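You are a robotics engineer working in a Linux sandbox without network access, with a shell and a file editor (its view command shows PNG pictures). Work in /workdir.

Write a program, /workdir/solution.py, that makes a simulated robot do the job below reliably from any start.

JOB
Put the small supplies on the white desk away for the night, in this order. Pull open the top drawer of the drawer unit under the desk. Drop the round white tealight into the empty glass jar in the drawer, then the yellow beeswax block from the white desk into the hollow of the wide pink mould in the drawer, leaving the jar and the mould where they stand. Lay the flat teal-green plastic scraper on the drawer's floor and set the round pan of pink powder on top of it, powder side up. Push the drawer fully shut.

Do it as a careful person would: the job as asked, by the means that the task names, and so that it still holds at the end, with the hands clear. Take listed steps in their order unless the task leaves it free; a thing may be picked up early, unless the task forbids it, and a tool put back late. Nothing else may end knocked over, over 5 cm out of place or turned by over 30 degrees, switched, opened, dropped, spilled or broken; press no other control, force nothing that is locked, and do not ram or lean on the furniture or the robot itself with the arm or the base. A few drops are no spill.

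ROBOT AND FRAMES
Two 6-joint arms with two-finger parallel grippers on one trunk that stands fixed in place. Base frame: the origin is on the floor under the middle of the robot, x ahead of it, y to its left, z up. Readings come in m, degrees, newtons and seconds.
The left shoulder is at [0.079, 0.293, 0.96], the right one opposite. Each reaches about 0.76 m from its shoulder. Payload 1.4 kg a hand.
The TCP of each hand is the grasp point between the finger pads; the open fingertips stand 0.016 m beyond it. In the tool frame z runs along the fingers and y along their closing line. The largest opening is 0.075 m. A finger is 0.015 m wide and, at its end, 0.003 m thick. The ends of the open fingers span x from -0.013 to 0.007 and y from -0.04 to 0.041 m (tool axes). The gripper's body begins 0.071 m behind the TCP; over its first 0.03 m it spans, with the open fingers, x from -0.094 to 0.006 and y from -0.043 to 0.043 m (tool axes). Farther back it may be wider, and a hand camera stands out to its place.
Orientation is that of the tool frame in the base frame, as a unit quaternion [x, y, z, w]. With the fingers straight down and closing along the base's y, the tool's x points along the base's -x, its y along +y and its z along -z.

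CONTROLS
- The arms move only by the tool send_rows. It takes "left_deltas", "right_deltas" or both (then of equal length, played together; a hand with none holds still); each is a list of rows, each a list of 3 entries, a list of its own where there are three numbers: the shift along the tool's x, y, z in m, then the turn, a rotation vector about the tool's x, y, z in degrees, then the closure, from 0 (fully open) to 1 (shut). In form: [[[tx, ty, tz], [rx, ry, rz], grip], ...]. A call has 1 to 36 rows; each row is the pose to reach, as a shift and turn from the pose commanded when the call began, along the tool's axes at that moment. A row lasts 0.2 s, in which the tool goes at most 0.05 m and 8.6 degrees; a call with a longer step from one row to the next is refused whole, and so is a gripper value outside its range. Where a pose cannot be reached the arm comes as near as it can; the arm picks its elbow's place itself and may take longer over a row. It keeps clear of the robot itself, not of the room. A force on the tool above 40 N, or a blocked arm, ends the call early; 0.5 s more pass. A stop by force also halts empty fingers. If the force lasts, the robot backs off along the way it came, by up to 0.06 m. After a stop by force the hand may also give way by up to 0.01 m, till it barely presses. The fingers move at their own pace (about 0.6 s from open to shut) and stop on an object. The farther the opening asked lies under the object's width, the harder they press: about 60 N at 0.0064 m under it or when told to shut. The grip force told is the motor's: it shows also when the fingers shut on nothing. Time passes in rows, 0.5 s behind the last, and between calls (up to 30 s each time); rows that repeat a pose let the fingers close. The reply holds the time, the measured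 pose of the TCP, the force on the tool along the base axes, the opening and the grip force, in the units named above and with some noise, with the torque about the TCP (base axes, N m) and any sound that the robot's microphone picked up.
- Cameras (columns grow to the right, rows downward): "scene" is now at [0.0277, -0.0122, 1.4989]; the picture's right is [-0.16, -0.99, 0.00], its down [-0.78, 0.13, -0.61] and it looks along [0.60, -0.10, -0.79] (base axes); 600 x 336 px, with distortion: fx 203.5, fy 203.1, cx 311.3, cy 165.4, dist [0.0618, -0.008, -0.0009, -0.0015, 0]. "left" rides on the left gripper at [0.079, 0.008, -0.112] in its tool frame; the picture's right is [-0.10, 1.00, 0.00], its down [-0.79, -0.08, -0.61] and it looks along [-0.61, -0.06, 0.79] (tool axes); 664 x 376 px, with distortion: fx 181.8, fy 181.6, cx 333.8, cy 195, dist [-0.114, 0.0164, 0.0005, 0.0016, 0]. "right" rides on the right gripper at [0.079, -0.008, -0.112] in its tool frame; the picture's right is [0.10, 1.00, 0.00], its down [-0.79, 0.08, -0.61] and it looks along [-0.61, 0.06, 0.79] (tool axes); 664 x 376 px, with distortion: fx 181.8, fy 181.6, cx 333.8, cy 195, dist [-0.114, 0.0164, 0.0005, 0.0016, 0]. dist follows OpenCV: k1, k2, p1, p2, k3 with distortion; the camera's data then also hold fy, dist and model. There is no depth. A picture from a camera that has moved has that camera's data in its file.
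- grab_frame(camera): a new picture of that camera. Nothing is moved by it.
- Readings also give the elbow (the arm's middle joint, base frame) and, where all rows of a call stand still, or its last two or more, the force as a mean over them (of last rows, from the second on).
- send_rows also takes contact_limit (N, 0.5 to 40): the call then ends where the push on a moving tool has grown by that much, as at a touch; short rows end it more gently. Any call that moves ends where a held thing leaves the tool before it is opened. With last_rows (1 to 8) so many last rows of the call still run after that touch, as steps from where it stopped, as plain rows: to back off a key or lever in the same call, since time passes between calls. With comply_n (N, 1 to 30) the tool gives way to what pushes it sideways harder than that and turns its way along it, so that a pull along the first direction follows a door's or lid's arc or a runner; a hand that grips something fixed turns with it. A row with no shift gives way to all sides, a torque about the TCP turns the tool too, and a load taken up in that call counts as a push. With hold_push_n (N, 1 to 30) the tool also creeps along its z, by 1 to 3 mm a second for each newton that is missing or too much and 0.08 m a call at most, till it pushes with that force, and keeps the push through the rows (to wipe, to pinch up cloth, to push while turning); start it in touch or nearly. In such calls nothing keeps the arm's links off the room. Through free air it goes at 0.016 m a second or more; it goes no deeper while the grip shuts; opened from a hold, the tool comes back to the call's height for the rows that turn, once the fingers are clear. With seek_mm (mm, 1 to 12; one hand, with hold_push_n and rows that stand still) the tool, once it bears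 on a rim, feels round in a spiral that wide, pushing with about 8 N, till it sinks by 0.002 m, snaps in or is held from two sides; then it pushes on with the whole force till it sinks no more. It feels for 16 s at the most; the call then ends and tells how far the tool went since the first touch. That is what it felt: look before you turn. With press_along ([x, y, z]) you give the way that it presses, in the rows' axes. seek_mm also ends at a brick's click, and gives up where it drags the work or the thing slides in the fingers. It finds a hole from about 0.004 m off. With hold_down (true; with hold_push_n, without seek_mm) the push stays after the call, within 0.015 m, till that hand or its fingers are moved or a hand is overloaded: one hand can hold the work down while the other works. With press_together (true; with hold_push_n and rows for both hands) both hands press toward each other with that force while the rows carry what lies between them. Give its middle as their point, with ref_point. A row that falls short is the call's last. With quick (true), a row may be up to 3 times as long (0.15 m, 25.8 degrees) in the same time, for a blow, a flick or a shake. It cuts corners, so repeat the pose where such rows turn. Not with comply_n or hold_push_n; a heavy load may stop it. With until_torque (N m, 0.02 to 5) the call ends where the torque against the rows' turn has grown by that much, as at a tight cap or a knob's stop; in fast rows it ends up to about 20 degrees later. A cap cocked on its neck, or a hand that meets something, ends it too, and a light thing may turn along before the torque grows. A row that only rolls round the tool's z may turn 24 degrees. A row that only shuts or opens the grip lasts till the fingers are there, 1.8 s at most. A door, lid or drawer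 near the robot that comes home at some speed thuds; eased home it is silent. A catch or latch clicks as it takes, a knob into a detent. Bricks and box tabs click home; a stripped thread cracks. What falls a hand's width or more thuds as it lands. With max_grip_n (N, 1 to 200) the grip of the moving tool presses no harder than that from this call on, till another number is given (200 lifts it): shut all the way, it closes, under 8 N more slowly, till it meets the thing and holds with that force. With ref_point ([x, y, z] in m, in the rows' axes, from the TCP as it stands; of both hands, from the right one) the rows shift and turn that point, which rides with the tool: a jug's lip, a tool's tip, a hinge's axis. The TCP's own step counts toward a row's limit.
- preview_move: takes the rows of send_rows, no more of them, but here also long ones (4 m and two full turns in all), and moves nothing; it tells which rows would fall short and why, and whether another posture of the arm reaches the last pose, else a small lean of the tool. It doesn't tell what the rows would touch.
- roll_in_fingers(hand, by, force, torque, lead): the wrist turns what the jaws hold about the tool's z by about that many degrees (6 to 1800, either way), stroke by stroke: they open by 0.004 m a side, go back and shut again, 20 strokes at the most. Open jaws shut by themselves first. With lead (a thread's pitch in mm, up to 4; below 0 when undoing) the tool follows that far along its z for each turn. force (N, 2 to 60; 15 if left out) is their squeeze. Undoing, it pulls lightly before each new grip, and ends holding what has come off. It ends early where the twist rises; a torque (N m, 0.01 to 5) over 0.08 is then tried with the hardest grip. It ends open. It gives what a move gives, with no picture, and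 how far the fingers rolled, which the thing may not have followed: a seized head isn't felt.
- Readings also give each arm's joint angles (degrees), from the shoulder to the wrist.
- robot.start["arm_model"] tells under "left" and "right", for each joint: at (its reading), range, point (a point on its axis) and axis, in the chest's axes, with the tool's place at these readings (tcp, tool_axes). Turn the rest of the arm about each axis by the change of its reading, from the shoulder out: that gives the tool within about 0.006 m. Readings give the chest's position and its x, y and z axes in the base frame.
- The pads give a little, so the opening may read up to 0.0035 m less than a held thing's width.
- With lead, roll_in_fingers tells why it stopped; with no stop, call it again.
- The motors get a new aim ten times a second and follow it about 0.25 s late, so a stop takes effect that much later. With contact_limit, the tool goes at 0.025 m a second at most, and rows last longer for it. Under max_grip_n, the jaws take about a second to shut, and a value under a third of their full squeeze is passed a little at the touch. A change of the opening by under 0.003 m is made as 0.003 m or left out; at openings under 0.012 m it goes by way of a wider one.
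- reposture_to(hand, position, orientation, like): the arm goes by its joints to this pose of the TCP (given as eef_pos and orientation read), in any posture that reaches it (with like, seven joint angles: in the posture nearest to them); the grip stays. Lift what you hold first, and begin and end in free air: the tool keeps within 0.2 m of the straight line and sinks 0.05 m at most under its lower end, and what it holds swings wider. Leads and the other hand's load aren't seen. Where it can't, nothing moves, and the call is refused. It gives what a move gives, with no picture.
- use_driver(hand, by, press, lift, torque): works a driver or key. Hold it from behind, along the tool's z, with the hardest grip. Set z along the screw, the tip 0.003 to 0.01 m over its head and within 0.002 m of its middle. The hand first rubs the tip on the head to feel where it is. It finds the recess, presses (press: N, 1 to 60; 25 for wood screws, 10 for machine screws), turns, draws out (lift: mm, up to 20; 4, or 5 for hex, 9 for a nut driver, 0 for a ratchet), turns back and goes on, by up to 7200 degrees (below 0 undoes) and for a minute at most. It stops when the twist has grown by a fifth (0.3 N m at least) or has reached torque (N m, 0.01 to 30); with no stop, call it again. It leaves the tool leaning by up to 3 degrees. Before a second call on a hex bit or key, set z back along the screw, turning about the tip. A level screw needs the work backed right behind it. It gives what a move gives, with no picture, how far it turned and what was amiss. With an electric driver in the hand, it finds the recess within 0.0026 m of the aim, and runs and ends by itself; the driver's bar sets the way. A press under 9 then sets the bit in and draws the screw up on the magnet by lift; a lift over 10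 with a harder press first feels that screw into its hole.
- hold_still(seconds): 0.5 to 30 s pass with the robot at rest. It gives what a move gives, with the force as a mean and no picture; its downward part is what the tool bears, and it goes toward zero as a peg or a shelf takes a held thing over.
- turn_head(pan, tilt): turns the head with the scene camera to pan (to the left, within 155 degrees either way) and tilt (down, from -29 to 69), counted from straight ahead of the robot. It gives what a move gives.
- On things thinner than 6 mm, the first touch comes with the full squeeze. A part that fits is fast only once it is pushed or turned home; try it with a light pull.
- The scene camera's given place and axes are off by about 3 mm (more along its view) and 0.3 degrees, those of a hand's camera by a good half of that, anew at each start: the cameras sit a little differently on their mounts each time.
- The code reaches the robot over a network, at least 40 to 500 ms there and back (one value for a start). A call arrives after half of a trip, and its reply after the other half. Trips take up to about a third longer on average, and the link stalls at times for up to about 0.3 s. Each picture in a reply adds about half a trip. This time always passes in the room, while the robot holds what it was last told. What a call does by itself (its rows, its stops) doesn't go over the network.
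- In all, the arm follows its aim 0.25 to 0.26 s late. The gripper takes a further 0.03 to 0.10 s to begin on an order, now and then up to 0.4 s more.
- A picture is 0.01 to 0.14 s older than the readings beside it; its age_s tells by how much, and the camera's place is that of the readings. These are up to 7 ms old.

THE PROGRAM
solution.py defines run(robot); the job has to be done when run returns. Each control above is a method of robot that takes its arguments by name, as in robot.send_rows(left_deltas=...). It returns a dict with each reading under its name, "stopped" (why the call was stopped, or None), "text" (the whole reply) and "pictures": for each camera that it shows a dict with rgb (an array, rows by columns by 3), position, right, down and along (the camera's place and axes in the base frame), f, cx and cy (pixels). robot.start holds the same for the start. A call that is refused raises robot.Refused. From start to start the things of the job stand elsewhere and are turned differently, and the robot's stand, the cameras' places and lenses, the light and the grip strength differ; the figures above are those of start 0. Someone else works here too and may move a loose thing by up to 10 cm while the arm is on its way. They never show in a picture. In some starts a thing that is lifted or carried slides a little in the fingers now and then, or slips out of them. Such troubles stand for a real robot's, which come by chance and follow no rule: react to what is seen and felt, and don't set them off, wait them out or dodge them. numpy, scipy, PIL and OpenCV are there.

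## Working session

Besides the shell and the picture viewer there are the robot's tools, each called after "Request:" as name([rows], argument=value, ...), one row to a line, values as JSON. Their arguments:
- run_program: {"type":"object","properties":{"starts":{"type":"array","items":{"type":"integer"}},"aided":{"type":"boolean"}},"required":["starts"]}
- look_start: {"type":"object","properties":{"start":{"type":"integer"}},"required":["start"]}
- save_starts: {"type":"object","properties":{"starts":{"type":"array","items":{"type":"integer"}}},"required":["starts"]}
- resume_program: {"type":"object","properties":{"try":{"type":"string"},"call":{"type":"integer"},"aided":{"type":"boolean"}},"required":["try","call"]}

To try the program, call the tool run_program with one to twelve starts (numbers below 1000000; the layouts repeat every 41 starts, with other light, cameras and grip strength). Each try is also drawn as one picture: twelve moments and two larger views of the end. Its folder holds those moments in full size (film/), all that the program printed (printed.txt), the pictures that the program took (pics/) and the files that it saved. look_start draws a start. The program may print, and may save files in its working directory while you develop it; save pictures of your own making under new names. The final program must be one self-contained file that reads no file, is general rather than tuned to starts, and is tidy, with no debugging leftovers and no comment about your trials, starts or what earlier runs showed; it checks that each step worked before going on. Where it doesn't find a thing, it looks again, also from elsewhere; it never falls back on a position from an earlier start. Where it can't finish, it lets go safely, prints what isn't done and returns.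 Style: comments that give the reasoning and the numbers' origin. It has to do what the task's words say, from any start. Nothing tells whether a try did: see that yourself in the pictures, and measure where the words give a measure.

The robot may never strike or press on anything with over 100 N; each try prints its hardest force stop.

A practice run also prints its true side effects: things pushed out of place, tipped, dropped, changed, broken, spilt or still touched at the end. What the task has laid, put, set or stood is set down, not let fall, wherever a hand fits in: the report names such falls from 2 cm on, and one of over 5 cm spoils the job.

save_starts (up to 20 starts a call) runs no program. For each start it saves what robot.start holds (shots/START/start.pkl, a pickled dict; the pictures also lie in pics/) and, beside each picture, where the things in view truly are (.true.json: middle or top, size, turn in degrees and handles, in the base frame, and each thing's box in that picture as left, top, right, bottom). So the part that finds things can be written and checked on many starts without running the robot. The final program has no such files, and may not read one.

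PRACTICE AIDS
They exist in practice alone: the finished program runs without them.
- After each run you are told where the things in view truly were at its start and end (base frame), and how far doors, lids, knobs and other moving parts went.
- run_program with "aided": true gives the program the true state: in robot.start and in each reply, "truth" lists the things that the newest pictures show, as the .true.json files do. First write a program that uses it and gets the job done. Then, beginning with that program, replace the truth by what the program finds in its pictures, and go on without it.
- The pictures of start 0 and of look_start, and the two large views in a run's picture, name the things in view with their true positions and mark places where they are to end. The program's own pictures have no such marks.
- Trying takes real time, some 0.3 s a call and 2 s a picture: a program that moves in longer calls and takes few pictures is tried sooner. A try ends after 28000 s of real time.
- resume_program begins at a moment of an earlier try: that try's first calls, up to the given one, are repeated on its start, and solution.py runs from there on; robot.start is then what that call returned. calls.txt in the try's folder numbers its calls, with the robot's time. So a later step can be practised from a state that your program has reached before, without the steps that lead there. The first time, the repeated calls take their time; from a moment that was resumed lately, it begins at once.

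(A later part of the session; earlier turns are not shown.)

```bash
cd /workdir && cat -n src/p6*.py; cat -n src/p7*.py
```

```text
     1	# ------------------------------------------------------------------ travelling
     2	def parked(hand):
     3	    """Folded, hand down, swung out to its own side: clear of the work and of the head's view."""
     4	    return rad([88.0 * SIDE[hand], -5, 98, 80, 0, 0])
     5	
     6	
     7	def travel(arm, goal, rng):
     8	    """Take an empty hand to a posture, round everything that is known."""
     9	    halts = 0
    10	    for margin in (0.03, 0.03, 0.018, 0.018, 0.008, 0.008):
    11	        way = find_way(arm.q, goal, lambda q: q, spare_gap(arm, np.stack([arm.q, goal]), margin), Q_LOW, Q_HIGH, rng)
    12	        if way is not None and (arm.follow(way, 0.2) or np.abs((arm.q - goal) * LEVER).sum() < 0.04):
    13	            return
    14	        halts += way is not None
    15	        if halts == 2:                  # something unknown is in the way
    16	            break
    17	    arm.barred.append(goal)
    18	    raise NoWay("the %s arm finds no clear way" % arm.hand)
    19	
    20	
    21	def carry(arm, pos, heading, tilt, rng):
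    22	    """Take a held thing to a pose, with the closing line level all the way. Where it can be done, the
    23	    way stays low over the desk and the drawer, so that nothing could fall to the floor."""
    24	    base = mount(arm.hand) * [1, 1, 0]
    25	
    26	    def polar(p, yaw, lean):
    27	        bearing = np.arctan2(*(p - base)[1::-1])
    28	        return np.array([bearing, np.hypot(*(p - base)[:2]), p[2], wrap(yaw - bearing), lean])
    29	
    30	    def postures(x):
    31	        p = base + np.stack([x[:, 1] * np.cos(x[:, 0]), x[:, 1] * np.sin(x[:, 0]), x[:, 2]], 1)
    32	        return np.clip(arm.solve(p, pointing(x[:, 0] + x[:, 3], x[:, 4])), Q_LOW - rad(2), Q_HIGH + rad(2))
    33	
    34	    # Each try allows more: less room, a way beside the furniture, a higher one, and a lean of the hand.
    35	    for margin, beside, top, sway in ((0.02, 0.005, 0.87, 0.01), (0.012, 0.005, 0.87, 0.15), (0.012, 0.04, 0.9, 0.3),
    36	                                      (0.01, 1.0, 0.95, 0.3), (0.004, 1.0, 1.0, 0.5), (0.002, 1.0, 1.0, 0.5)):
    37	        here, rot = arm.pose()
    38	        ends = np.stack([polar(here, heading_of(rot), tilt_of(rot)), polar(pos, heading, tilt)])
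    39	        over, spare = arm.world.overhang(np.stack([here, pos])).max() + beside, spare_gap(arm, postures(ends), margin)
    40	        way = find_way(*ends, postures, lambda q: np.minimum(spare(q), over - arm.world.overhang(arm.pose(q)[0])),
    41	                       np.array([-2.0, 0.12, 0.56, -2.2, ends[:, 4].min() - sway]),
    42	                       np.array([2.0, 0.72, top, 2.2, ends[:, 4].max() + sway]), rng)
    43	        if way is not None and (arm.follow(way, 0.15) or np.linalg.norm(arm.pose()[0] - pos) < 0.025):
    44	            return
    45	    arm.barred.append(arm.solve(pos, pointing(heading, tilt)))
    46	    raise NoWay("the %s arm finds no clear way" % arm.hand)
    47	
    48	
    49	def spare_gap(arm, ends, margin):
    50	    """Clearance beyond the margin. Near an end that is itself tighter, the margin shrinks to suit."""
    51	    def clearance(q):
    52	        return np.minimum(arm.clearance(q), arm.gap_to_other(q))
    53	
    54	    tight = clearance(np.clip(ends, Q_LOW + 1e-3, Q_HIGH - 1e-3)) - 0.002
    55	
    56	    def gap_at(q):
    57	        away = np.abs((q[:, None] - ends) * LEVER).sum(-1)
    58	        near = np.where(away.min(1, keepdims=True) < 0.04, np.clip(q, Q_LOW + 1e-3, Q_HIGH - 1e-3), q)
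    59	        return clearance(near) - np.minimum(margin, (tight + 0.1 * away).min(1))
    60	    return gap_at
    61	
    62	
    63	# ------------------------------------------------------------------ the drawer
    64	DRAWER_JAW = 0.042          # the opening that comes at the handle
    65	STAND_OFF = 0.055           # the hand looks at the handle from this far back
    66	
    67	
    68	def drawer_holds(world, pulling):
    69	    """Ways to set a hand to the shut drawer, from the front and above, swung about its closing line:
    70	    TCP, tool axes and a cost for each. To pull, it grips the bar between its posts, which stand 64 mm
    71	    from the middle. To push, its shut fingertips bear on the panel beside the bar, where the arms
    72	    reach it with more to spare."""
    73	    u, pitch, swing, flip = combos([-0.04, -0.02, 0, 0.02, 0.04] if pulling else [-0.16, -0.12, 0.12, 0.16],
    74	                                   rad(np.arange(10, 71, 10)), rad(np.arange(-50, 51, 10)), [0, np.pi])
    75	    facing = np.array([[0, 0, -1.0], [1, 0, 0], [0, -1, 0]])
    76	    rot = world.axes @ turn(1, -pitch) @ facing @ turn(1, swing) @ turn(2, flip)
    77	    if pulling:
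    78	        return world.point(0.0, u, BAR_Z) + 0.002 * rot[..., 2], rot, 0.3 * swing ** 2 + 8 * np.abs(u) + 0.2 * (pitch - 0.5) ** 2
    79	    return world.point(PANEL_FACE, u, PANEL_TOP - 0.035) - TIP * rot[..., 2], rot, swing ** 2 + pitch ** 2 + 2 * np.abs(u)
    80	
    81	
    82	def plan_slide(arms, world, goal):
    83	    """The hold that takes the drawer toward the opening `goal` in the fewest grips: the arm, its
    84	    pose and the opening at which it has to let go."""
    85	    now, out = world.opening, world.axes[:, 0]
    86	    pos, rot, cost = drawer_holds(world, goal > now)
    87	    jaw, skip, touch = (DRAWER_JAW, ("handle",), ()) if goal > now else (0.0, (), ("panel", "unit"))
    88	    stops = np.linspace(now, goal, int(abs(goal - now) / 0.03) + 2)
    89	
    90	    def spare(arm, at):
    91	        # The command has to run some 35 mm ahead of the drawer.
    92	        q, ahead = arm.solve(at, rot), arm.solve(at + 0.035 * np.sign(goal - now) * out, rot)
    93	        return np.min([arm.clearance(q, jaw, skip, touch) + 0.002, arm.clearance(arm.solve(at - STAND_OFF * rot[..., 2], rot), jaw),
    94	                       slack(q) * 0.15 + 0.002, slack(ahead) * 0.15 + 0.008, 0.004 / np.maximum(wobble(q), wobble(ahead))], axis=0)
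    95	
    96	    gaps = np.zeros((len(stops), len(arms), len(pos)))
    97	    for i, stop in enumerate(stops):
    98	        world.slide_to(stop)
    99	        gaps[i] = [spare(arm, pos + stop * out) for arm in arms]
   100	    world.slide_to(now)
   101	    # Backward from the goal: the cheapest chain of grips from each stop on.
   102	    rest, first = np.r_[np.full(len(stops) - 1, np.inf), 0.0], {}
   103	    for i in range(len(stops) - 2, -1, -1):
   104	        least = np.minimum.accumulate(gaps[i:], axis=0)[1:]
   105	        total = np.where(least > 0.005, 1 + cost + 0.006 / np.clip(least, 1e-3, 0.02), np.inf) + rest[i + 1:, None, None]
   106	        rest[i], first[i] = total.min(), np.unravel_index(total.argmin(), total.shape)
   107	    if not np.isfinite(rest[0]):
   108	        raise Trouble("the drawer's handle is out of reach")
   109	    span, which, k = first[0]
   110	    return arms[which], pos[k] + now * out, rot[k], stops[span + 1]
   111	
   112	
   113	def viewpoint(arms, target, ranges):
   114	    """The arm and posture from which a hand's camera best sees `target`, clear of its own fingers
   115	    and from one of the given distances (the first is the one wanted)."""
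   116	    best = (np.inf, None, None)
   117	    for arm in arms:
   118	        bearing = np.arctan2(*(target - mount(arm.hand))[1::-1])
   119	        yaw, tilt, far = combos(bearing + rad(np.arange(-90, 91, 22.5)), rad(np.arange(-30, 61, 10)), ranges)
   120	        rot = pointing(yaw, tilt)
   121	        sight = apply(rot, SIGHT)
   122	        q = arm.solve(target - far[:, None] * sight - apply(rot, CAMERA_BALL[:3] * [1, 0, 1]), rot)
   123	        line = target - np.linspace(0.15, 1, 18)[:, None, None] * far[:, None] * sight
   124	        furniture = arm.world.solids([*SIZE, *BYSTANDERS, *LAYERS]).values()
   125	        open_view = np.min([distance(line, solid).min(0) for solid in furniture], axis=0)
   126	        cost = (3 * (1 + sight[:, 2]) + 4 * np.abs(far - ranges[0]) + 0.3 * np.abs((q - arm.q) * LEVER).sum(1)
   127	                + 10 * np.maximum(0.04 - open_view, 0) + wobble(q))
   128	        cost[(arm.clearance(q) < 0.025) | (slack(q) < rad(3)) | (open_view < 0.005)] = np.inf
   129	        if cost.min() < best[0]:
   130	            best = (cost.min(), arm, q[cost.argmin()])
   131	    return best[1:]
   132	
   133	
   134	def look_spot(arm, view, thing, pos, rot, blind):
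   135	    """Where to move the hand for its next look at a thing, judged from its present `view`: as near to
   136	    its goal `pos` as leaves the whole thing in sight, at over 25 degrees, and not where it was `blind`."""
   137	    world, here = arm.world, arm.pose()[0]
   138	    rise, ahead = combos([0.024, 0.037, 0.05, 0.065, 0.085, 0.11], np.arange(-0.06, 0.081, 0.02))
   139	    spots = world.above(pos, rise[:, None]) + ahead[:, None] * unit((here - view.pos) * [1, 1, 0])
   140	    moves, outline = (spots - here)[:, None], thing.outline(0.006) + 0.001 * UP
   141	    outline = np.vstack([outline, (outline + 2 * outline.mean(0)) / 3])
   142	    shown = (np.isfinite(view.sample(outline - moves, view.grey))
   143	             & ~screened(world, view.pos + moves, outline, () if thing.name == "mould" else ("mould",)))
   144	    steep = unit(view.pos + moves[:, 0] - thing.pos - thing.height * UP)[:, 2]
   145	    ways = arm.solve(np.concatenate([np.linspace(end, spots, 5)[1:] for end in (here, world.above(pos, 0.025))]), rot)
   146	    cost = (20 * np.linalg.norm(spots - pos, axis=1) + 10 * (1 - shown.mean(1)) + 10 * np.maximum(0.42 - steep, 0)
   147	            + 1500 * np.maximum(0.006 - arm.clearance(ways, skip=LAYERS).min(0), 0) + np.minimum(wobble(ways[-1]), 5)
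   148	            + sum(4 * (np.linalg.norm(spots - spot, axis=1) < 0.018) for spot in blind))
   149	    return spots[cost.argmin()]
   150	
   151	
     1	# ------------------------------------------------------- picking and placing
     2	# A thing is taken with a level closing line and set down with the hand at the same tilt, so that
     3	# it stays level. Far places need a tilted hand, near ones an upright one. The two things that are
     4	# dropped may lean so much, as they right themselves.
     5	TILTS = rad(np.arange(-25, 66, 5))
     6	HEADINGS = rad(np.arange(0, 360, 15))
     7	LEAN = {"tealight": rad(10), "block": rad(25), "scraper": 0.0, "pan": 0.0}
     8	# How high above a thing's foot the fingertips take it. The tealight and the block are held by
     9	# their upper part, so that they hang into the jar and the mould.
    10	TIP_HEIGHT = {"tealight": 0.005, "block": 0.003, "scraper": 0.0, "pan": 0.0}
    11	TARGET = {"tealight": "jar", "block": "mould", "pan": "scraper"}
    12	SUPPORTS = ("desk", "floor", "cord", "scraper")      # what the fingertips may touch at a grasp
    13	
    14	
    15	def grasp(thing, foot, heading, tilt):
    16	    """TCP and tool axes that hold `thing` with its foot at `foot`. The pads of a tilted hand end in a
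    17	    corner, so it reaches up to 5 mm past the middle, or a round thing would be squeezed out."""
    18	    rot, low = pointing(heading, tilt), TIP_HEIGHT[thing.name]
    19	    middle = (low + thing.height) / 2
    20	    beyond = (middle - low - 0.0065 * np.abs(np.sin(tilt))) / np.cos(tilt)     # a tip is 13 mm wide
    21	    return foot + middle * UP + (beyond - TIP)[..., None] * rot[..., 2] + 0.007 * rot[..., 2] * [1, 1, 0], rot
    22	
    23	
    24	def grasp_headings(thing):
    25	    """The headings at which the jaws meet two opposite sides, and the width between these."""
    26	    if thing.round:
    27	        return HEADINGS, np.full(len(HEADINGS), thing.width)
    28	    quarters = np.arange(4) if thing.length < FULL_OPEN - 0.02 else np.array([0, 2])
    29	    return thing.yaw + quarters * np.pi / 2, np.where(quarters % 2, thing.length, thing.width)
    30	
    31	
    32	def pose_costs(arm, pos, rot, width, skip, touch):
    33	    """For hand poses that are come to from above: a cost that grows as the hand nears other things
    34	    or a joint its end; infinite where it cannot go."""
    35	    way = [arm.solve(point, rot) for point in (pos, arm.world.above(pos, 0.025), arm.world.above(pos))]
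    36	    spare = np.min([slack(q) for q in way + [arm.solve(pos - 0.012 * UP, rot)]], axis=0)
    37	    shaky = np.max([wobble(q) for q in way], axis=0)
    38	    cost, valid = np.full(spare.shape, np.inf), (spare > 0) & np.isfinite(shaky)
    39	    gap = np.min([arm.clearance(q[valid], width, skip + LAYERS, touch) for q in way], axis=0)
    40	    cost[valid] = np.where(gap > 0.002, 0.006 / np.clip(gap, 0.002, 0.025) + 0.02 / (np.minimum(spare[valid], 0.3) + 0.03), np.inf)
    41	    return cost + shaky
    42	
    43	
    44	def hold_costs(arm, thing, feet, headings, width, skip=(), touch=SUPPORTS):
    45	    """pose_costs for holding `thing` at each of `feet`, as [tilt, foot, heading], and more where the
    46	    drawer's wall or the mould would hide that place from the hand's camera."""
    47	    tilt, foot, heading = np.meshgrid(TILTS, np.arange(len(feet)), headings, indexing="ij")
    48	    pos, rot = grasp(thing, feet[foot], heading, tilt)
    49	    eye, ahead = arm.world.above(pos, 0.06) + apply(rot, CAMERA_BALL[:3] * [1, 0, 1]), turn(2, heading)[..., 0]
    50	    hidden = sum(screened(arm.world, eye, feet[foot] + 0.007 * UP - near * ahead, () if "mould" in skip else ("mould",))
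    51	                 for near in (0.0, 0.02, 0.04))
    52	    return pose_costs(arm, pos, rot, width, (thing.name,) + skip, touch) + 0.4 * (tilt - 0.2) ** 2 + 0.4 * hidden
    53	
    54	
    55	def pick_costs(arm, thing):
    56	    """As [tilt, heading], with the headings of grasp_headings()."""
    57	    headings, widths = grasp_headings(thing)
    58	    costs = [hold_costs(arm, thing, thing.pos[None], headings, jaw)[:, 0] + extra
    59	             for jaw, extra in ((FULL_OPEN, 0.0), (widths.max() + 0.014, 0.3))]
    60	    return np.minimum(*costs) + 20 * (widths - widths.min())
    61	
    62	
    63	def room_at(world, thing, spots):
    64	    """The gap that `thing`, however it is turned, would leave to the other things at each of some spots."""
    65	    gaps = [distance(spots + 0.003 * UP, other.solid()) for other in world.things.values() if other.name != thing.name]
    66	    return np.min(gaps + [np.ones(spots.shape[:-1])], axis=0) - np.hypot(thing.length, thing.width) / 2
    67	
    68	
    69	def free_spots(world, thing, a, u, z):
    70	    """Of a grid of places, those with 25 mm of room for `thing`, or else with nearly the most there is."""
    71	    spots = world.point(*combos(a, u), z)
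    72	    room = room_at(world, thing, spots)
    73	    return spots[room > np.clip(room.max() - 0.015, 0.005, 0.025)]
    74	
    75	
    76	def home(world, thing):
    77	    """Where the foot of `thing` may be when it is let go, and what the hand may meet there (solids
    78	    to skip, and to touch)."""
    79	    if thing.name == "scraper":
    80	        a = np.arange(0.06, world.opening + INNER_FRONT - 0.07, 0.03)
    81	        return free_spots(world, thing, a, np.arange(-0.09, 0.091, 0.03), FLOOR_Z), (), SUPPORTS
    82	    target = world.things[TARGET[thing.name]]
    83	    if thing.name == "tealight":        # the fingers stay over the rim: opened inside the jar, they would wedge in it
    84	        return target.pos[None] + (target.height - TIP_HEIGHT["tealight"] + 0.003) * UP, (), ("jar",)
    85	    if thing.name == "block":           # likewise, with the tips level with the rim; it drops by 17 mm
    86	        return target.pos[None] + (target.height - TIP_HEIGHT["block"]) * UP, ("mould",), ()
    87	    return target.pos[None] + target.height * UP, (), SUPPORTS
    88	
    89	
    90	class Move:
    91	    """One pick and place: the arm, its tilt and heading at the grasp, and the foot, tilt and heading
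    92	    at which it lets go. The move is `final` if that is the thing's home."""
    93	
    94	    def __init__(self, arm, thing, tilt, heading, foot, end_tilt, end_heading, final):
    95	        self.arm, self.thing, self.tilt, self.heading = arm, thing, tilt, heading
    96	        self.foot, self.end_tilt, self.end_heading, self.final = foot, end_tilt, end_heading, final
    97	
    98	
    99	def lowest(costs):
   100	    return np.unravel_index(costs.argmin(), costs.shape)
   101	
   102	
   103	def plan_move(arms, world, thing, staged, begun=None):
   104	    """The move that takes `thing` home; where no one grasp suits both ends, a move to a place on
   105	    the desk from which another does. Once it has been `staged` so, any way home will do. The grasp of
   106	    a move that has `begun` is kept. None if the thing cannot be taken where it lies."""
   107	    headings = grasp_headings(thing)[0]
   108	    if begun:
   109	        headings = np.array([begun.heading])
   110	        picks = np.where(np.outer([arm is begun.arm for arm in arms], TILTS == begun.tilt), 0, np.inf)[..., None]
   111	    else:
   112	        picks = np.array([pick_costs(arm, thing) for arm in arms])              # arm, tilt, heading
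   113	    if not np.isfinite(picks).any():
   114	        return None
   115	    feet, skip, touch = home(world, thing)
   116	    ends = np.array([hold_costs(arm, thing, feet, HEADINGS, thing.width + 0.014, skip, touch) for arm in arms])
   117	    if not np.isfinite(ends).any():                                             # arm, tilt, foot, heading
   118	        raise NoWay("no hand reaches the place for the " + thing.name)
   119	    if thing.name == "scraper":         # the pan has to come to the same place, best in one move
   120	        ends += 2.0 / (1 + np.isfinite(ends).any(3).sum((0, 1)))[:, None]
   121	        if "pan" in world.things:
   122	            pan = np.array([pick_costs(arm, world.things["pan"]).min(1) for arm in arms])
   123	            ends += 0.5 * np.minimum((pan[..., None] + ends.min(3)).min((0, 1)), 5)[:, None]
   124	    lean = np.abs(TILTS[:, None] - TILTS)
   125	    onward = ends.min((2, 3))[:, None] + np.where(lean < LEAN[thing.name] + 1e-6, 3 * lean, np.inf)   # arm, both tilts
   126	    direct = picks.min(2) + onward.min(2)
   127	    if direct.min() < (np.inf if staged or begun else ends.min() + picks.min() + 1.8):
   128	        k, t = lowest(direct)
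   129	        foot, end = lowest(ends[k, onward[k, t].argmin()])
   130	        return Move(arms[k], thing, TILTS[t], headings[picks[k, t].argmin()],
   131	                    feet[foot], TILTS[onward[k, t].argmin()], HEADINGS[end], True)
   132	    spots = free_spots(world, thing, np.arange(-0.27, -0.06, 0.05), np.arange(-0.45, 0.18, 0.05), DESK_TOP)
   133	    table = np.array([hold_costs(arm, thing, spots, HEADINGS, FULL_OPEN) for arm in arms])
   134	    first = table + picks.min(2)[..., None, None] + np.linalg.norm(spots - thing.pos, axis=1)[:, None]
   135	    second = 3 * (table + onward.min(2)[..., None, None]).min((0, 1))           # spot, heading
   136	    # The second grasp may come from any side that the thing's shape allows. A long thing will not
   137	    # lie exactly as planned, so the neighbouring headings have to do as well.
   138	    if thing.round:
   139	        second = second.min(1, keepdims=True)
   140	    else:
   141	        second = np.minimum(second, np.roll(second, len(HEADINGS) // 2, 1))
   142	        second = second + 0.3 * np.minimum(np.maximum(np.roll(second, 1, 1), np.roll(second, -1, 1)), 18)
   143	    across = np.abs(np.sin(headings[picks.argmin(2)] - thing.yaw)) > 0.5
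   144	    total = first + np.where(across[..., None, None], np.roll(second, len(HEADINGS) // 4, 1), second)
   145	    if not np.isfinite(total).any():
   146	        return plan_move(arms, world, thing, True) if np.isfinite(direct.min()) else None
   147	    k, t, spot, end = lowest(total)
   148	    return Move(arms[k], thing, TILTS[t], headings[picks[k, t].argmin()], spots[spot], TILTS[t], HEADINGS[end], False)
   149	
   150	
   151	def plan_drag(arms, world, thing, failed):
   152	    """For a thing that no level grasp reaches: the arm, the pose in which its shut fingers press on
   153	    the thing's top, and the straight shift that brings the thing to where it can be taken. Slants
   154	    of the hand that have `failed` (as the vertical in tool axes) are shunned."""
   155	    angle, far = combos(rad(np.arange(0, 360, 20)), [0.05, 0.09, 0.13, 0.17, 0.21, 0.25])
   156	    shifts = far[:, None] * np.stack([np.cos(angle), np.sin(angle), 0 * angle], 1)
   157	    ways = thing.pos + np.linspace(0, 1, 12)[:, None, None] * shifts + 0.003 * UP
   158	    others = world.solids((thing.name, "desk", "floor") + LAYERS).values()
   159	    room = np.min([distance(ways, solid) for solid in others], axis=0) - np.hypot(thing.length, thing.width) / 2
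   160	    # The way keeps clear of everything, or at least comes no nearer, and it stays on the same level.
   161	    clear = (room >= np.minimum(0.008, room[0] - 0.001)).all(0) & within(world, ways[-1], regions(world)[thing.pos[2]], 0.04)
   162	    shifts, far = shifts[clear], far[clear]
   163	    # The thing may turn a little as it slides, so it should be easy to take at those headings too.
   164	    headings = grasp_headings(thing)[0]
   165	    gain = 4 * np.min([np.linalg.norm(thing.pos + shifts - mount(arm.hand), axis=1) for arm in arms], axis=0) + 3 * far
   166	    for twist in rad([-15, 0, 15]) if len(shifts) else ():
   167	        costs = [hold_costs(arm, thing, thing.pos + shifts, headings + twist, FULL_OPEN) for arm in arms]
   168	        gain += np.minimum(np.min(costs, axis=(0, 1, 3)), 3)
   169	    best = (np.inf, None)
   170	    for shift in shifts[np.argsort(gain)[:12]]:
   171	        for arm in arms:
   172	            toward = unit((thing.pos - mount(arm.hand)) * [1, 1, 0])
   173	            # The fingers are best set behind the middle: the thing cannot tip, and they have room to slide.
   174	            spots = thing.pos + np.stack([-thing.width / 5 * unit(shift), np.zeros(3), -0.008 * toward])
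   175	            yaw, tilt, roll, spot = combos(np.arctan2(toward[1], toward[0]) + rad([-30, -15, 0, 15, 30]),
   176	                                           rad(np.arange(0, 71, 5)), rad(np.arange(-90, 91, 15)), np.arange(3))
   177	            rot = pointing(yaw, tilt) @ turn(2, roll)
   178	            edge, side, end = np.abs(rot[:, 2]).T
   179	            pos = spots[spot] + (thing.height + 0.0065 * edge + 0.003 * side)[:, None] * UP - TIP * rot[..., 2]
   180	            # Fingers take a thing along under their ends or their outer sides; on the corner between they slide off.
   181	            slick = 2.0 * ((end < 0.75) & (side < 1.45 * end)) + sum(3.0 * (rot[:, 2] @ up > 0.97) for up in failed)
   182	            cost = slick + 0.5 * tilt ** 2 + 0.1 * roll ** 2 + 0.2 * spot + np.max(
   183	                [pose_costs(arm, pos + share * shift, rot, 0.0, (thing.name,), SUPPORTS) for share in (0, 0.33, 0.67, 1)], axis=0)
   184	            if cost.min() < best[0]:
   185	                best = (cost.min(), (arm, pos[cost.argmin()], rot[cost.argmin()], shift))
   186	        if best[0] < 3:
   187	            break
   188	    if best[1] is None:
   189	        raise NoWay("the %s is out of reach" % thing.name)
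   190	    return best[1]
   191	
   192	
```

```bash
cd /workdir && cat -n src/p8*.py | sed -n 1,260p
```

```text
     1	# --------------------------------------------------------------------- the job
     2	GRIP_FORCE, HANDLE_FORCE, DRAG_FORCE = 25, 40, 4        # N
     3	# Places in the desk frame (a, u) from over which a hand sees all of the desk's strip and of the open drawer.
     4	TOUR = {DESK_TOP: ((-0.17, -0.1), (-0.17, 0.12), (-0.17, -0.35), (-0.28, 0.0), (-0.06, 0.0)),
     5	        FLOOR_Z: ((0.15, 0.0), (0.35, 0.0), (0.25, 0.1), (0.25, -0.1), (0.06, 0.08), (0.06, -0.08))}
     6	
     7	
     8	class Job:
     9	    def __init__(self, robot):
    10	        self.robot, self.world, self.rng = robot, World(), np.random.default_rng(0)
    11	        self.arms = [Arm(robot, hand, self.world) for hand in SIDE]
    12	        self.arms[0].other, self.arms[1].other = self.arms[::-1]
    13	        self.sought = list(VESSELS + SUPPLIES)      # what is looked for in each picture
    14	        # Things whose place is in doubt, each with where it should be looked for first.
    15	        self.missing = dict.fromkeys(self.sought)
    16	        self.drags = []                 # where each drag began, and how the hand slanted
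    17	
    18	    # ---- moving about
    19	    def park(self, *arms):
    20	        for arm in arms or self.arms:
    21	            if np.abs(arm.q - parked(arm.hand)).max() > 0.1:
    22	                travel(arm, parked(arm.hand), self.rng)
    23	                arm.shift = arm.shift / 2           # about half of it went with the posture
    24	
    25	    def go(self, arm, q):
    26	        """Take an empty hand to a posture, with the other arm out of the way. False if there is no way."""
    27	        self.park(arm.other)
    28	        try:
    29	            travel(arm, q, self.rng)
    30	        except NoWay:
    31	            return False
    32	        return True
    33	
    34	    # ---- looking
    35	    def head_view(self, target):
    36	        self.park()
    37	        sight = target - np.array(self.robot.start["pictures"]["scene"]["position"])
    38	        pan, tilt = np.degrees([np.arctan2(sight[1], sight[0]), np.arctan2(-sight[2], np.hypot(*sight[:2]))])
    39	        self.robot.turn_head(pan=float(np.clip(pan, -100, 100)), tilt=float(np.clip(tilt, 0, 68)))
    40	        view = View(self.robot.grab_frame(camera="scene")["pictures"]["scene"])
    41	        view.hide_robot(self.arms)
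    42	        return view
    43	
    44	    def hand_view(self, arm):
    45	        arm.come_to_rest()
    46	        return hand_view(arm, self.robot.grab_frame(camera=arm.hand)["pictures"][arm.hand])
    47	
    48	    def levels(self, name):
    49	        """What a thing may rest on."""
    50	        if name in VESSELS:
    51	            return [FLOOR_Z]
    52	        return [DESK_TOP, FLOOR_Z] if name in self.missing else [self.world.things[name].pos[2]]
    53	
    54	    def look(self, arm=None, target=None, ignore=()):
    55	        """Look with a hand, or with the head at `target`, and note all that is seen. Gives the Sight,
    56	        with the names of these things in `seen`."""
    57	        world, view = self.world, self.hand_view(arm) if arm else self.head_view(target)
    58	        if arm and arm.load:
    59	            pos, rot = arm.pose()
    60	            view.hide_hull(pos + (arm.load.middle + arm.load.shape) @ rot.T, grow=8)
    61	            ignore = (arm.load.thing.name,)
    62	        sight = Sight(view, world)
    63	        levels = {name: self.levels(name) for name in self.sought if name not in ignore}
    64	        things, rise = sight.survey(levels, 0.01 if arm else 0.0005)
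    65	        sight.seen = set(things)
    66	        if arm:
    67	            things = self.align(arm, view, things, rise)
    68	        world.things.update(things)
    69	        for name, level in BYSTANDERS.items():
    70	            thing = level in regions(world) and sight.bystander(name, level)
    71	            if thing:
    72	                world.things[name] = thing
    73	        self.missing = {name: place for name, place in self.missing.items() if name not in things}
    74	        self.robot.say("look", sight.seen, rise)
    75	        return sight
    76	
    77	    def align(self, arm, view, things, rise):
    78	        """Where things seem to be up to 20 mm off their known places, it is the arm that is off its
    79	        readings. Correct for that, and give those things that this view tells something new of."""
    80	        ranges = {name: np.linalg.norm(thing.pos - view.pos) for name, thing in things.items()}
    81	        gaps = {name: (self.world.things[name].pos - thing.pos) * [1, 1, 0] for name, thing in things.items()
    82	                if name in self.world.things and name not in self.missing}
    83	        weights = {name: (0.2 / ranges[name]) ** 2 for name, gap in gaps.items() if np.linalg.norm(gap) < 0.02}
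    84	        shift = sum(weight * gaps[name] for name, weight in weights.items()) / (sum(weights.values()) + 0.25) + rise * UP
    85	        shift = np.clip(arm.shift + shift, -0.022, 0.022) - arm.shift
    86	        arm.shift, view.pos = arm.shift + shift, view.pos + shift
    87	        for thing in things.values():
    88	            thing.pos[:2] += shift[:2]
    89	        return {name: thing for name, thing in things.items() if name not in weights or ranges[name] < 0.28}
    90	
    91	    def look_from(self, target, ranges=(0.24, 0.2, 0.3, 0.36, 0.45), ignore=()):
    92	        """Bring a hand's camera to where it sees `target`, and look; None if neither can."""
    93	        arm, q = viewpoint(self.arms, target, ranges)
    94	        if arm:
    95	            arm.fingers(FULL_OPEN)
    96	        return self.look(arm, ignore=ignore) if arm and self.go(arm, q) else None
    97	
    98	    def find_desk(self):
    99	        """Turn the head until something looks like the desk, still does when it is looked at
   100	        squarely, and has some of the job's things on it."""
   101	        world = self.world
   102	        for x, y in ((0.55, 0), (0.5, -0.3), (0.5, 0.3), (0.9, 0), (0.3, -0.5), (0.3, 0.5), (0.9, -0.5), (0.9, 0.5)):
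   103	            glimpse = find_desk(self.head_view(np.array([x, y, DESK_TOP])))
   104	            if glimpse is None:
   105	                continue
   106	            target = glimpse[0] + turn(2, glimpse[1]) @ [-0.12, -0.1, DESK_TOP]
   107	            view = self.head_view(target)
   108	            desk = find_desk(view)
   109	            if desk is None or np.linalg.norm(desk[0] - glimpse[0]) > 0.05 or abs(wrap(desk[1] - glimpse[1])) > rad(2):
   110	                continue
   111	            world.origin, world.heading = desk
   112	            fit_desk(view, world)
   113	            self.look(target=target)
   114	            self.robot.say("desk", world.origin, np.degrees(world.heading), list(world.things))
   115	            if len(world.things) >= 2:
   116	                return
   117	            world.origin, world.things, self.missing = None, {}, dict.fromkeys(self.sought)
   118	        raise Trouble("the desk is not in sight")
   119	
   120	    def search(self, name):
   121	        """If a thing is missing, look for it: where it was last, then with the head, then all over.
   122	        False if it is nowhere on the desk or on the drawer's floor."""
   123	        if name not in self.missing:
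   124	            return True
   125	        world, levels, near = self.world, self.levels(name), self.missing[name]
   126	        if near is not None:
   127	            self.look_from(near)
   128	            levels.sort(key=lambda level: abs(level - near[2]))
   129	        for ranges in ((0.26, 0.22, 0.32, 0.38, 0.45), (0.17, 0.2, 0.24, 0.3, 0.4)):
   130	            for level in levels:
   131	                if name in self.missing:
   132	                    self.look(target=world.point(*TOUR[level][0], level))
   133	                for place in TOUR[level]:
   134	                    if name in self.missing:
   135	                        self.look_from(world.point(*place, level), ranges)
   136	        return name not in self.missing
   137	
   138	    def locate(self, name):
   139	        if not self.search(name):
   140	            raise Trouble("the %s is nowhere to be seen" % name)
   141	
   142	    def home_in(self, arm, name, aim, skip, touch):
   143	        """Look at a thing from near the pose that `aim` makes of it, until two looks agree to 5 mm.
   144	        Gives that pose, or None if the thing has gone or the plan no longer suits."""
   145	        (pos, rot), readings, blind = aim(), [], []
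   146	        planned = pos
   147	        for count in range(7):
   148	            sight, thing = self.look(arm), self.world.things[name]
   149	            if name not in sight.seen:
   150	                blind.append(arm.pose()[0])
   151	                if len(blind) > 2 + len(readings):
   152	                    break
   153	            elif count or sight.in_sight(thing.outline(0.002) + 0.001 * UP).mean() > 0.9:     # else a better view comes
   154	                pos, rot = aim()
   155	                if np.linalg.norm(pos - planned) > 0.03 or not arm.can_reach(pos, rot, skip + LAYERS, touch):
   156	                    return None
   157	                reading = forward(arm.hand, arm.solve(pos, rot))[0]
   158	                if any(np.linalg.norm(reading - earlier) < 0.005 for earlier in readings):
   159	                    return pos, rot
   160	                readings.append(reading)
   161	            arm.move(look_spot(arm, sight.view, thing, pos, rot, blind), rot)
   162	        self.missing[name] = thing.pos
   163	        arm.barred.append(arm.solve(pos, rot))      # if it is still there, come at it in another way
   164	        return None
   165	
   166	    # ---- the drawer
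   167	    def slide_drawer(self, goal):
   168	        """Pull the drawer by its bar, or push it by its panel, in as many goes as the arms' reach needs."""
   169	        world, out, pulling = self.world, self.world.axes[:, 0], goal > self.world.opening
   170	        jaw = DRAWER_JAW if pulling else 0.0
   171	        for _ in range(8):
   172	            self.park()
   173	            began, (arm, pos, rot, stop) = world.opening, plan_slide(self.arms, world, goal)
   174	            self.robot.say("slide", arm.hand, pos, rot[:, 2], stop)
   175	            arm.fingers(jaw)
   176	            if not self.go(arm, arm.solve(pos - STAND_OFF * rot[:, 2], rot)):
   177	                continue
   178	            error = find_front(self.hand_view(arm), world)
   179	            arm.shift[2] -= error[2]
   180	            aim = pos + error * [1, 1, 0]
   181	            if slack(arm.solve(aim, rot)) < 0:      # now that the arm's errors are better known
   182	                arm.barred.append(arm.solve(pos, rot))
   183	                continue
   184	            arm.move(aim - 0.025 * rot[:, 2], rot)
   185	            arm.settle(aim - 0.025 * rot[:, 2], 0.003)
   186	            arm.move(aim, rot, 0.05, free=False)
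   187	            if pulling:
   188	                arm.fingers(0, force=HANDLE_FORCE)
   189	            self.robot.say("held", arm.width, error, arm.pose()[0] - aim)
   190	            if not pulling or abs(arm.width - BAR_WIDTH) < 0.004:
   191	                self.haul(arm, rot, stop, stop == goal)
   192	            arm.fingers(jaw)
   193	            left_at = arm.pose()[0]
   194	            arm.move(left_at - STAND_OFF * rot[:, 2], rot)
   195	            if world.opening == goal == 0:          # a look tells whether it has stayed where the fingers left it
   196	                drift = (pos + find_front(self.hand_view(arm), world) - left_at) @ out - began
   197	                self.robot.say("drift", drift)
   198	                world.slide_to(drift if drift > 0.02 else 0.0)
   199	            if world.opening == goal:
   200	                return
   201	        raise Trouble("the drawer does not go all the way")
   202	
   203	    def haul(self, arm, rot, stop, to_end):
   204	        """Take the drawer to the opening `stop`. Its friction holds the soft arm back by up to 25 mm,
   205	        so toward its end the command is edged on until the hand goes no farther, twice in a row or
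   206	        against 20 N (the runners take about 8), or the catch clicks, 1 mm from shut."""
   207	        world = self.world
   208	        first, way, width = arm.pose()[0], np.sign(stop - world.opening) * world.axes[:, 0], arm.width
   209	        barred, stalls, arm.clicked = len(arm.barred), 0, False
   210	        last = first + (abs(stop - world.opening) - 0.015 * to_end) * way
   211	        # Coming off the catch may trip the force limit of a stretched arm; then the pull goes on.
   212	        if not arm.move(last, rot, 0.08, free=False) and world.opening == 0 and 0.005 < (arm.pose()[0] - first) @ way < 0.04:
   213	            arm.move(last, rot, 0.08, free=False)
   214	        for _ in range(14 if to_end else 0):
   215	            if stalls == 2 or arm.width < width - 0.004:        # or the bar has slipped out
   216	                break
   217	            before, clicked = arm.pos, stop == 0 and arm.clicked
   218	            went_on = arm.nudge((0.003 if clicked else 0.008) * way) and (arm.pos - before) @ way > 0.003
   219	            stalls = 2 if clicked else 0 if went_on else 2 if -arm.force @ way > 20 else stalls + 1
   220	        # In a pull the readings run some 8 mm ahead of the hand.
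   221	        reached = world.opening + (arm.pose()[0] - first) @ world.axes[:, 0] - 0.008 * (stop > world.opening)
   222	        at_end = stalls == 2 and abs(reached - stop) < 0.035 and (len(arm.barred) == barred or stop == 0 and arm.clicked)
   223	        world.slide_to(stop if at_end else np.clip(reached, 0.013, TRAVEL - 0.013))
   224	        self.robot.say("opening", world.opening, reached, stalls, arm.width)
   225	        arm.move(arm.pose()[0] - 0.003 * way, rot, free=False)      # ease off before letting go
   226	
   227	    def open_drawer(self):
   228	        for arm in self.arms:
   229	            arm.anchor()
   230	        self.find_desk()
   231	        for arm in self.arms:           # a first picture tells how far each hand is off its readings
   232	            self.hand_view(arm)
   233	        self.slide_drawer(TRAVEL)
   234	        self.look(target=self.world.point(0.2, 0.0, FLOOR_Z))
   235	        # The robot's stand and the desk hide part of the drawer from the head.
   236	        for place in TOUR[FLOOR_Z][:2]:
   237	            self.look_from(self.world.point(*place, FLOOR_Z), (0.3, 0.26, 0.36, 0.45))
   238	        for name in VESSELS:
   239	            self.locate(name)
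   240	
   241	    def shut_drawer(self):
   242	        self.slide_drawer(0.0)
   243	        self.park()
   244	
   245	    # ---- moving things
   246	    def put(self, name):
   247	        """Bring a thing home, in as many moves as it takes."""
   248	        staged, doubts = False, 0
   249	        for _ in range(20):
   250	            for needed in (TARGET.get(name), name):
   251	                self.locate(needed)
   252	            thing = self.world.things[name]
   253	            try:
   254	                move = plan_move(self.arms, self.world, thing, staged)
   255	                if move is None:
   256	                    self.drag(thing)
   257	                    continue
   258	            except NoWay:
   259	                doubts += 1
   260	                if doubts > 2:
```

```bash
cd /workdir && cat -n src/p8*.py | sed -n 261,500p
```

```text
   261	                    raise
   262	                self.start_afresh(name)
   263	                continue
   264	            self.robot.say("move", name, move.arm.hand, np.degrees([move.tilt, move.end_tilt, move.heading, move.end_heading]), move.foot, move.final)
   265	            try:
   266	                move = self.pick(move) and self.deliver(move)
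   267	                staged = staged or bool(move)
   268	                maybe_home = move and move.final
   269	            except Slipped:
   270	                self.robot.say("SLIPPED")
   271	                maybe_home = self.recover(move.arm, name)
   272	            if maybe_home and self.is_home(move.arm, name):
   273	                if name != "scraper":
   274	                    self.sought.remove(name)
   275	                    self.world.things.pop(name, None)
   276	                return
   277	        raise Trouble("the %s could not be put in its place" % name)
   278	
   279	    def start_afresh(self, name):
   280	        """What seems out of reach may only have been seen wrongly: forget the arms' corrections, and
   281	        let the head take a new look."""
   282	        self.robot.say("AFRESH")
   283	        self.park()
   284	        for arm in self.arms:
   285	            arm.shift, arm.barred = np.zeros(3), []
   286	        for doubtful in {name, TARGET.get(name, name)}:
   287	            self.missing[doubtful] = self.world.things[doubtful].pos
   288	            self.look(target=self.missing[doubtful])
   289	
   290	    def pick(self, move):
   291	        """Take the thing and lift it. False if it was not where it was expected or was not caught."""
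   292	        arm, name = move.arm, move.thing.name
   293	
   294	        def aim():
   295	            thing = self.world.things[name]
   296	            turned = 0 if thing.round else wrap(thing.yaw - move.thing.yaw, np.pi)
   297	            return grasp(thing, thing.pos, move.heading + turned, move.tilt)
   298	
   299	        pos, rot = aim()
   300	        across = move.thing.round or abs(np.sin(move.heading - move.thing.yaw)) < 0.5
   301	        width = move.thing.width if across else move.thing.length
   302	        jaws = np.linspace(FULL_OPEN, width + 0.014, 4)         # the widest that the neighbours allow
   303	        gaps = [min(arm.clearance(arm.solve(pos, rot), jaw, (name,) + LAYERS, SUPPORTS), 0.006) for jaw in jaws]
   304	        arm.fingers(jaws[np.argmax(gaps)])
   305	        if not self.go(arm, arm.solve(self.world.above(pos), rot)):
   306	            return False
   307	        found = self.home_in(arm, name, aim, (name,), SUPPORTS)
   308	        if found is None:
   309	            self.back_off(arm)
   310	            return False
   311	        pos, rot = found
   312	        self.lower(arm, pos, rot, feel=TIP_HEIGHT[name] == 0)
   313	        arm.fingers(0, force=GRIP_FORCE)
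   314	        self.robot.say("grip", arm.width, width, arm.pose()[0] - pos)
   315	        # The block may have fallen on its side.
   316	        if abs(arm.width - width) < 0.005 or name == "block" and arm.width > 0.012:
   317	            move.thing, move.heading = self.world.things.pop(name), heading_of(rot)
   318	            arm.load = Load(move.thing, arm)
   319	        else:
   320	            arm.fingers(jaws[np.argmax(gaps)])
   321	        arm.move(self.world.above(pos), rot)
   322	        return arm.load is not None
   323	
   324	    def lower(self, arm, pos, rot, feel):
   325	        """Come down to a pose by sight, or for the last 4 mm by `feel`, to where the hand is borne."""
   326	        arm.move(self.world.above(pos, 0.008), rot, 0.05)
   327	        arm.settle(self.world.above(pos, 0.008), 0.002)
   328	        arm.move(pos + 0.004 * feel * UP, rot, 0.05, free=False)
   329	        arm.settle(pos + 0.004 * feel * UP)
   330	        if feel:
   331	            arm.bear_down(0.025)
   332	            self.robot.say("borne", arm.pose()[0] - pos)
   333	
   334	    def back_off(self, arm):
   335	        """Rise out of the layers of things, if there is room."""
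   336	        pos, rot = arm.pose()
   337	        spot = self.world.above(pos - 0.025 * UP)
   338	        if arm.clearance(arm.q) < 0.008 and arm.clearance(arm.solve(spot, rot), skip=LAYERS) > 0:
   339	            arm.move(spot, rot)
   340	
   341	    def deliver(self, move):
   342	        """Set the load down as planned, or as planned anew if things have moved. If its place cannot be
   343	        found, it goes back to where it was. Gives the move that was made."""
   344	        for _ in range(3):
   345	            with suppress(NoWay):
   346	                if self.place(move):
   347	                    return move
   348	            self.back_off(move.arm)
   349	            if TARGET.get(move.thing.name) in self.missing:
   350	                break
   351	            move = plan_move(self.arms, self.world, move.thing, True, move) or move
   352	        return self.put_back(move.arm)
   353	
   354	    def put_back(self, arm):
   355	        load = arm.load
   356	        move = Move(arm, load.thing, load.tilt, load.heading, load.thing.pos, load.tilt, load.heading, False)
   357	        self.place(move, anyhow=True)
   358	        return move
   359	
   360	    def place(self, move, anyhow=False):
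   361	        """Carry the load to the move's end and let go. False, with the load still held, if that place
   362	        turns out to be elsewhere or taken."""
   363	        arm, thing, world = move.arm, move.thing, self.world
   364	        target = TARGET.get(thing.name) if move.final else None
   365	        skip, touch = home(world, thing)[1:] if move.final else ((), SUPPORTS)
   366	
   367	        def aim():
   368	            foot = home(world, thing)[0][0] if target else move.foot
   369	            pos, rot = grasp(thing, foot, move.end_heading, move.end_tilt)
   370	            pos[:2] = (foot - rot @ arm.load.middle)[:2]
   371	            if thing.name == "tealight":
   372	                # From a flat angle its size makes it seem farther off than it is, and the jar's nearer. Against
   373	                # known places, the two add up to -4 mm for an upright hand and to 14 mm at a tilt of 65 degrees.
   374	                pos += (0.0272 - 0.0315 * np.cos(move.end_tilt)) * turn(2, move.end_heading)[:, 0]
   375	            if thing.name == "block":   # the lower end of a leaning block hangs deeper
   376	                pos[2] += thing.length / 2 * np.sin(abs(move.end_tilt - move.tilt))
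   377	            return pos, rot
   378	
   379	        pos, rot = aim()
   380	        carry(arm, world.above(pos), move.end_heading, move.end_tilt, self.rng)
   381	        if target:
   382	            found = self.home_in(arm, target, aim, skip, touch)
   383	            if found is None:
   384	                return False
   385	            pos, rot = found
   386	        else:
   387	            self.look(arm)
   388	            if not anyhow and (room_at(world, thing, move.foot) < 0.003 or not arm.can_reach(pos, rot, LAYERS, touch)):
   389	                return False
   390	        arm.move(world.above(pos, 0.025), rot)
   391	        self.lower(arm, pos, rot, feel=target is None)
   392	        self.robot.say("release", arm.width, arm.pose()[0] - pos)
   393	        arm.load = None
   394	        # The jar's mouth leaves the fingers 4 mm on either side.
   395	        arm.fingers(arm.width + (0.008 if target in VESSELS else 0.014))
   396	        foot = home(world, thing)[0][0] if target else move.foot
   397	        self.missing[thing.name] = foot
   398	        if not target:
   399	            world.things[thing.name] = Thing(thing.name, foot, thing.yaw + move.end_heading - move.heading)
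   400	        arm.move(self.world.above(pos), rot)
   401	        arm.fingers(FULL_OPEN)
   402	        if not move.final:
   403	            self.look(arm)
   404	        return True
   405	
   406	    def recover(self, arm, name):
   407	        """After a slip: note where to look for the thing. True if it may have fallen into its vessel."""
   408	        arm.fingers(FULL_OPEN)
   409	        pos = arm.pose()[0]
   410	        over_desk = self.world.local(pos)[0] < DESK_EDGE and pos[2] > DESK_TOP
   411	        self.missing[name] = np.r_[pos[:2], DESK_TOP if over_desk else FLOOR_Z]
   412	        self.back_off(arm)
   413	        return TARGET.get(name) in VESSELS and np.linalg.norm((self.world.things[TARGET[name]].pos - pos)[:2]) < 0.06
   414	
   415	    def is_home(self, arm, name):
   416	        """Whether a look shows the thing in its place: from where the hand is, or else from elsewhere."""
   417	        world = self.world
   418	        place = world.things[TARGET.get(name, name)].pos
   419	        ignore = ("pan", "scraper") if name == "pan" else ()      # stacked, they would mislead
   420	        for count, ranges in enumerate((None, (0.2, 0.24, 0.3, 0.36), (0.3, 0.36, 0.45), (0.15, 0.18, 0.22))):
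   421	            sight = self.look_from(place + 0.03 * UP, ranges, ignore) if ranges else self.look(arm, ignore=ignore)
   422	            if sight is None:
   423	                continue
   424	            if name == "tealight":
   425	                self.robot.say("in jar", sight.wax_in(world.things["jar"]))
   426	                there = name in self.missing and sight.wax_in(world.things["jar"]) > 0.36
   427	            elif name == "block":       # most of it shows within the hollow's rim
   428	                mould = world.things["mould"]
   429	                shown = (sight.coloured(name) & sight.cover(mould.pos + circle(0.042, mould.height))).sum()
   430	                whole = sight.cover(mould.pos + 0.015 * UP + SHAPE[name]).sum()
   431	                self.robot.say("in mould", shown, whole)
   432	                there = shown > max(0.5 * whole, 30) and ("mould" in sight.seen or count >= 2)
   433	            elif name == "scraper":
   434	                there = name in sight.seen and world.in_drawer(world.things[name].pos)
   435	            else:                       # the pan's middle is over the scraper's flat part
   436	                scraper = world.things["scraper"]
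   437	                fit = sight.find(name, FLOOR_Z + scraper.height)
   438	                top = None if fit is None else fit[:3] + SIZE[name][2] * UP
   439	                off = 1.0 if fit is None else np.linalg.norm(
   440	                    (sight.view.meet(sight.view.project(top), FLOOR_Z + scraper.height + SIZE[name][2]) - scraper.pos)[:2])
   441	                self.robot.say("on scraper", off)
   442	                there = off < 0.013
   443	            if there:
   444	                self.missing.pop(name, None)
   445	                return True
   446	        # On its edge the tealight does not match its drawing; it is in the jar if it is nowhere else.
   447	        if name != "tealight" or self.search(name):
   448	            return False
   449	        print("The tealight cannot be made out in the jar, but it is neither on the desk nor beside the jar.")
   450	        return True
   451	
   452	    def drag(self, thing):
   453	        """Draw a thing nearer under the shut fingertips."""
   454	        failed = [up for start, up in self.drags if np.linalg.norm(start - thing.pos) < 0.025]
   455	        arm, planned, rot, shift = plan_drag(self.arms, self.world, thing, failed)
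   456	        self.robot.say("drag", thing.name, arm.hand, planned, rot[:, 2], shift)
   457	        arm.fingers(0.0)
   458	        if not self.go(arm, arm.solve(self.world.above(planned), rot)):
   459	            return
   460	        found = self.home_in(arm, thing.name, lambda: (planned + self.world.things[thing.name].pos - thing.pos, rot),
   461	                             (thing.name,), SUPPORTS)
   462	        if found is None:
   463	            return self.back_off(arm)
   464	        self.lower(arm, found[0], rot, feel=True)
   465	        arm.move(np.r_[(found[0] + shift)[:2], arm.pose()[0][2]], rot, 0.06, free=False, press=DRAG_FORCE)
   466	        arm.move(self.world.above(arm.pose()[0]), rot)
   467	        thing = self.world.things[thing.name]
   468	        self.drags.append((thing.pos, rot[2]))
   469	        thing.pos = self.missing[thing.name] = thing.pos + 0.7 * shift      # it lags or is left behind
   470	        self.look(target=thing.pos)
   471	
   472	    def let_go(self):
   473	        """After a failure: put a load back where it was, or else down where the hand is, and stand clear."""
   474	        def release():
   475	            if arm.load:
   476	                arm.bear_down(0.3)
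   477	            arm.load = None
   478	            arm.fingers(arm.width + 0.02)
   479	
   480	        for arm in self.arms if self.world.origin is not None else ():
   481	            for attempt in (lambda: arm.load and self.put_back(arm), release, lambda: self.back_off(arm), lambda: self.park(arm)):
   482	                with suppress(Trouble, Slipped, self.robot.Refused):
   483	                    attempt()
   484	
   485	
   486	def run(robot):
   487	    job = Job(robot)
   488	    steps = [("pull the drawer open", job.open_drawer),
   489	             ("drop the tealight into the jar", lambda: job.put("tealight")),
   490	             ("drop the beeswax block into the mould", lambda: job.put("block")),
   491	             ("lay the scraper in the drawer", lambda: job.put("scraper")),
   492	             ("set the pan on the scraper", lambda: job.put("pan")),
   493	             ("push the drawer shut", job.shut_drawer)]
   494	    for index, (_, step) in enumerate(steps):
   495	        try:
   496	            step()
   497	        except Exception as trouble:    # whatever the fault, the hands have to let go and stand clear
   498	            job.let_go()
   499	            print("Stopped because %s. Not done: %s." % (trouble, "; ".join(text for text, _ in steps[index:])))
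   500	            return
```

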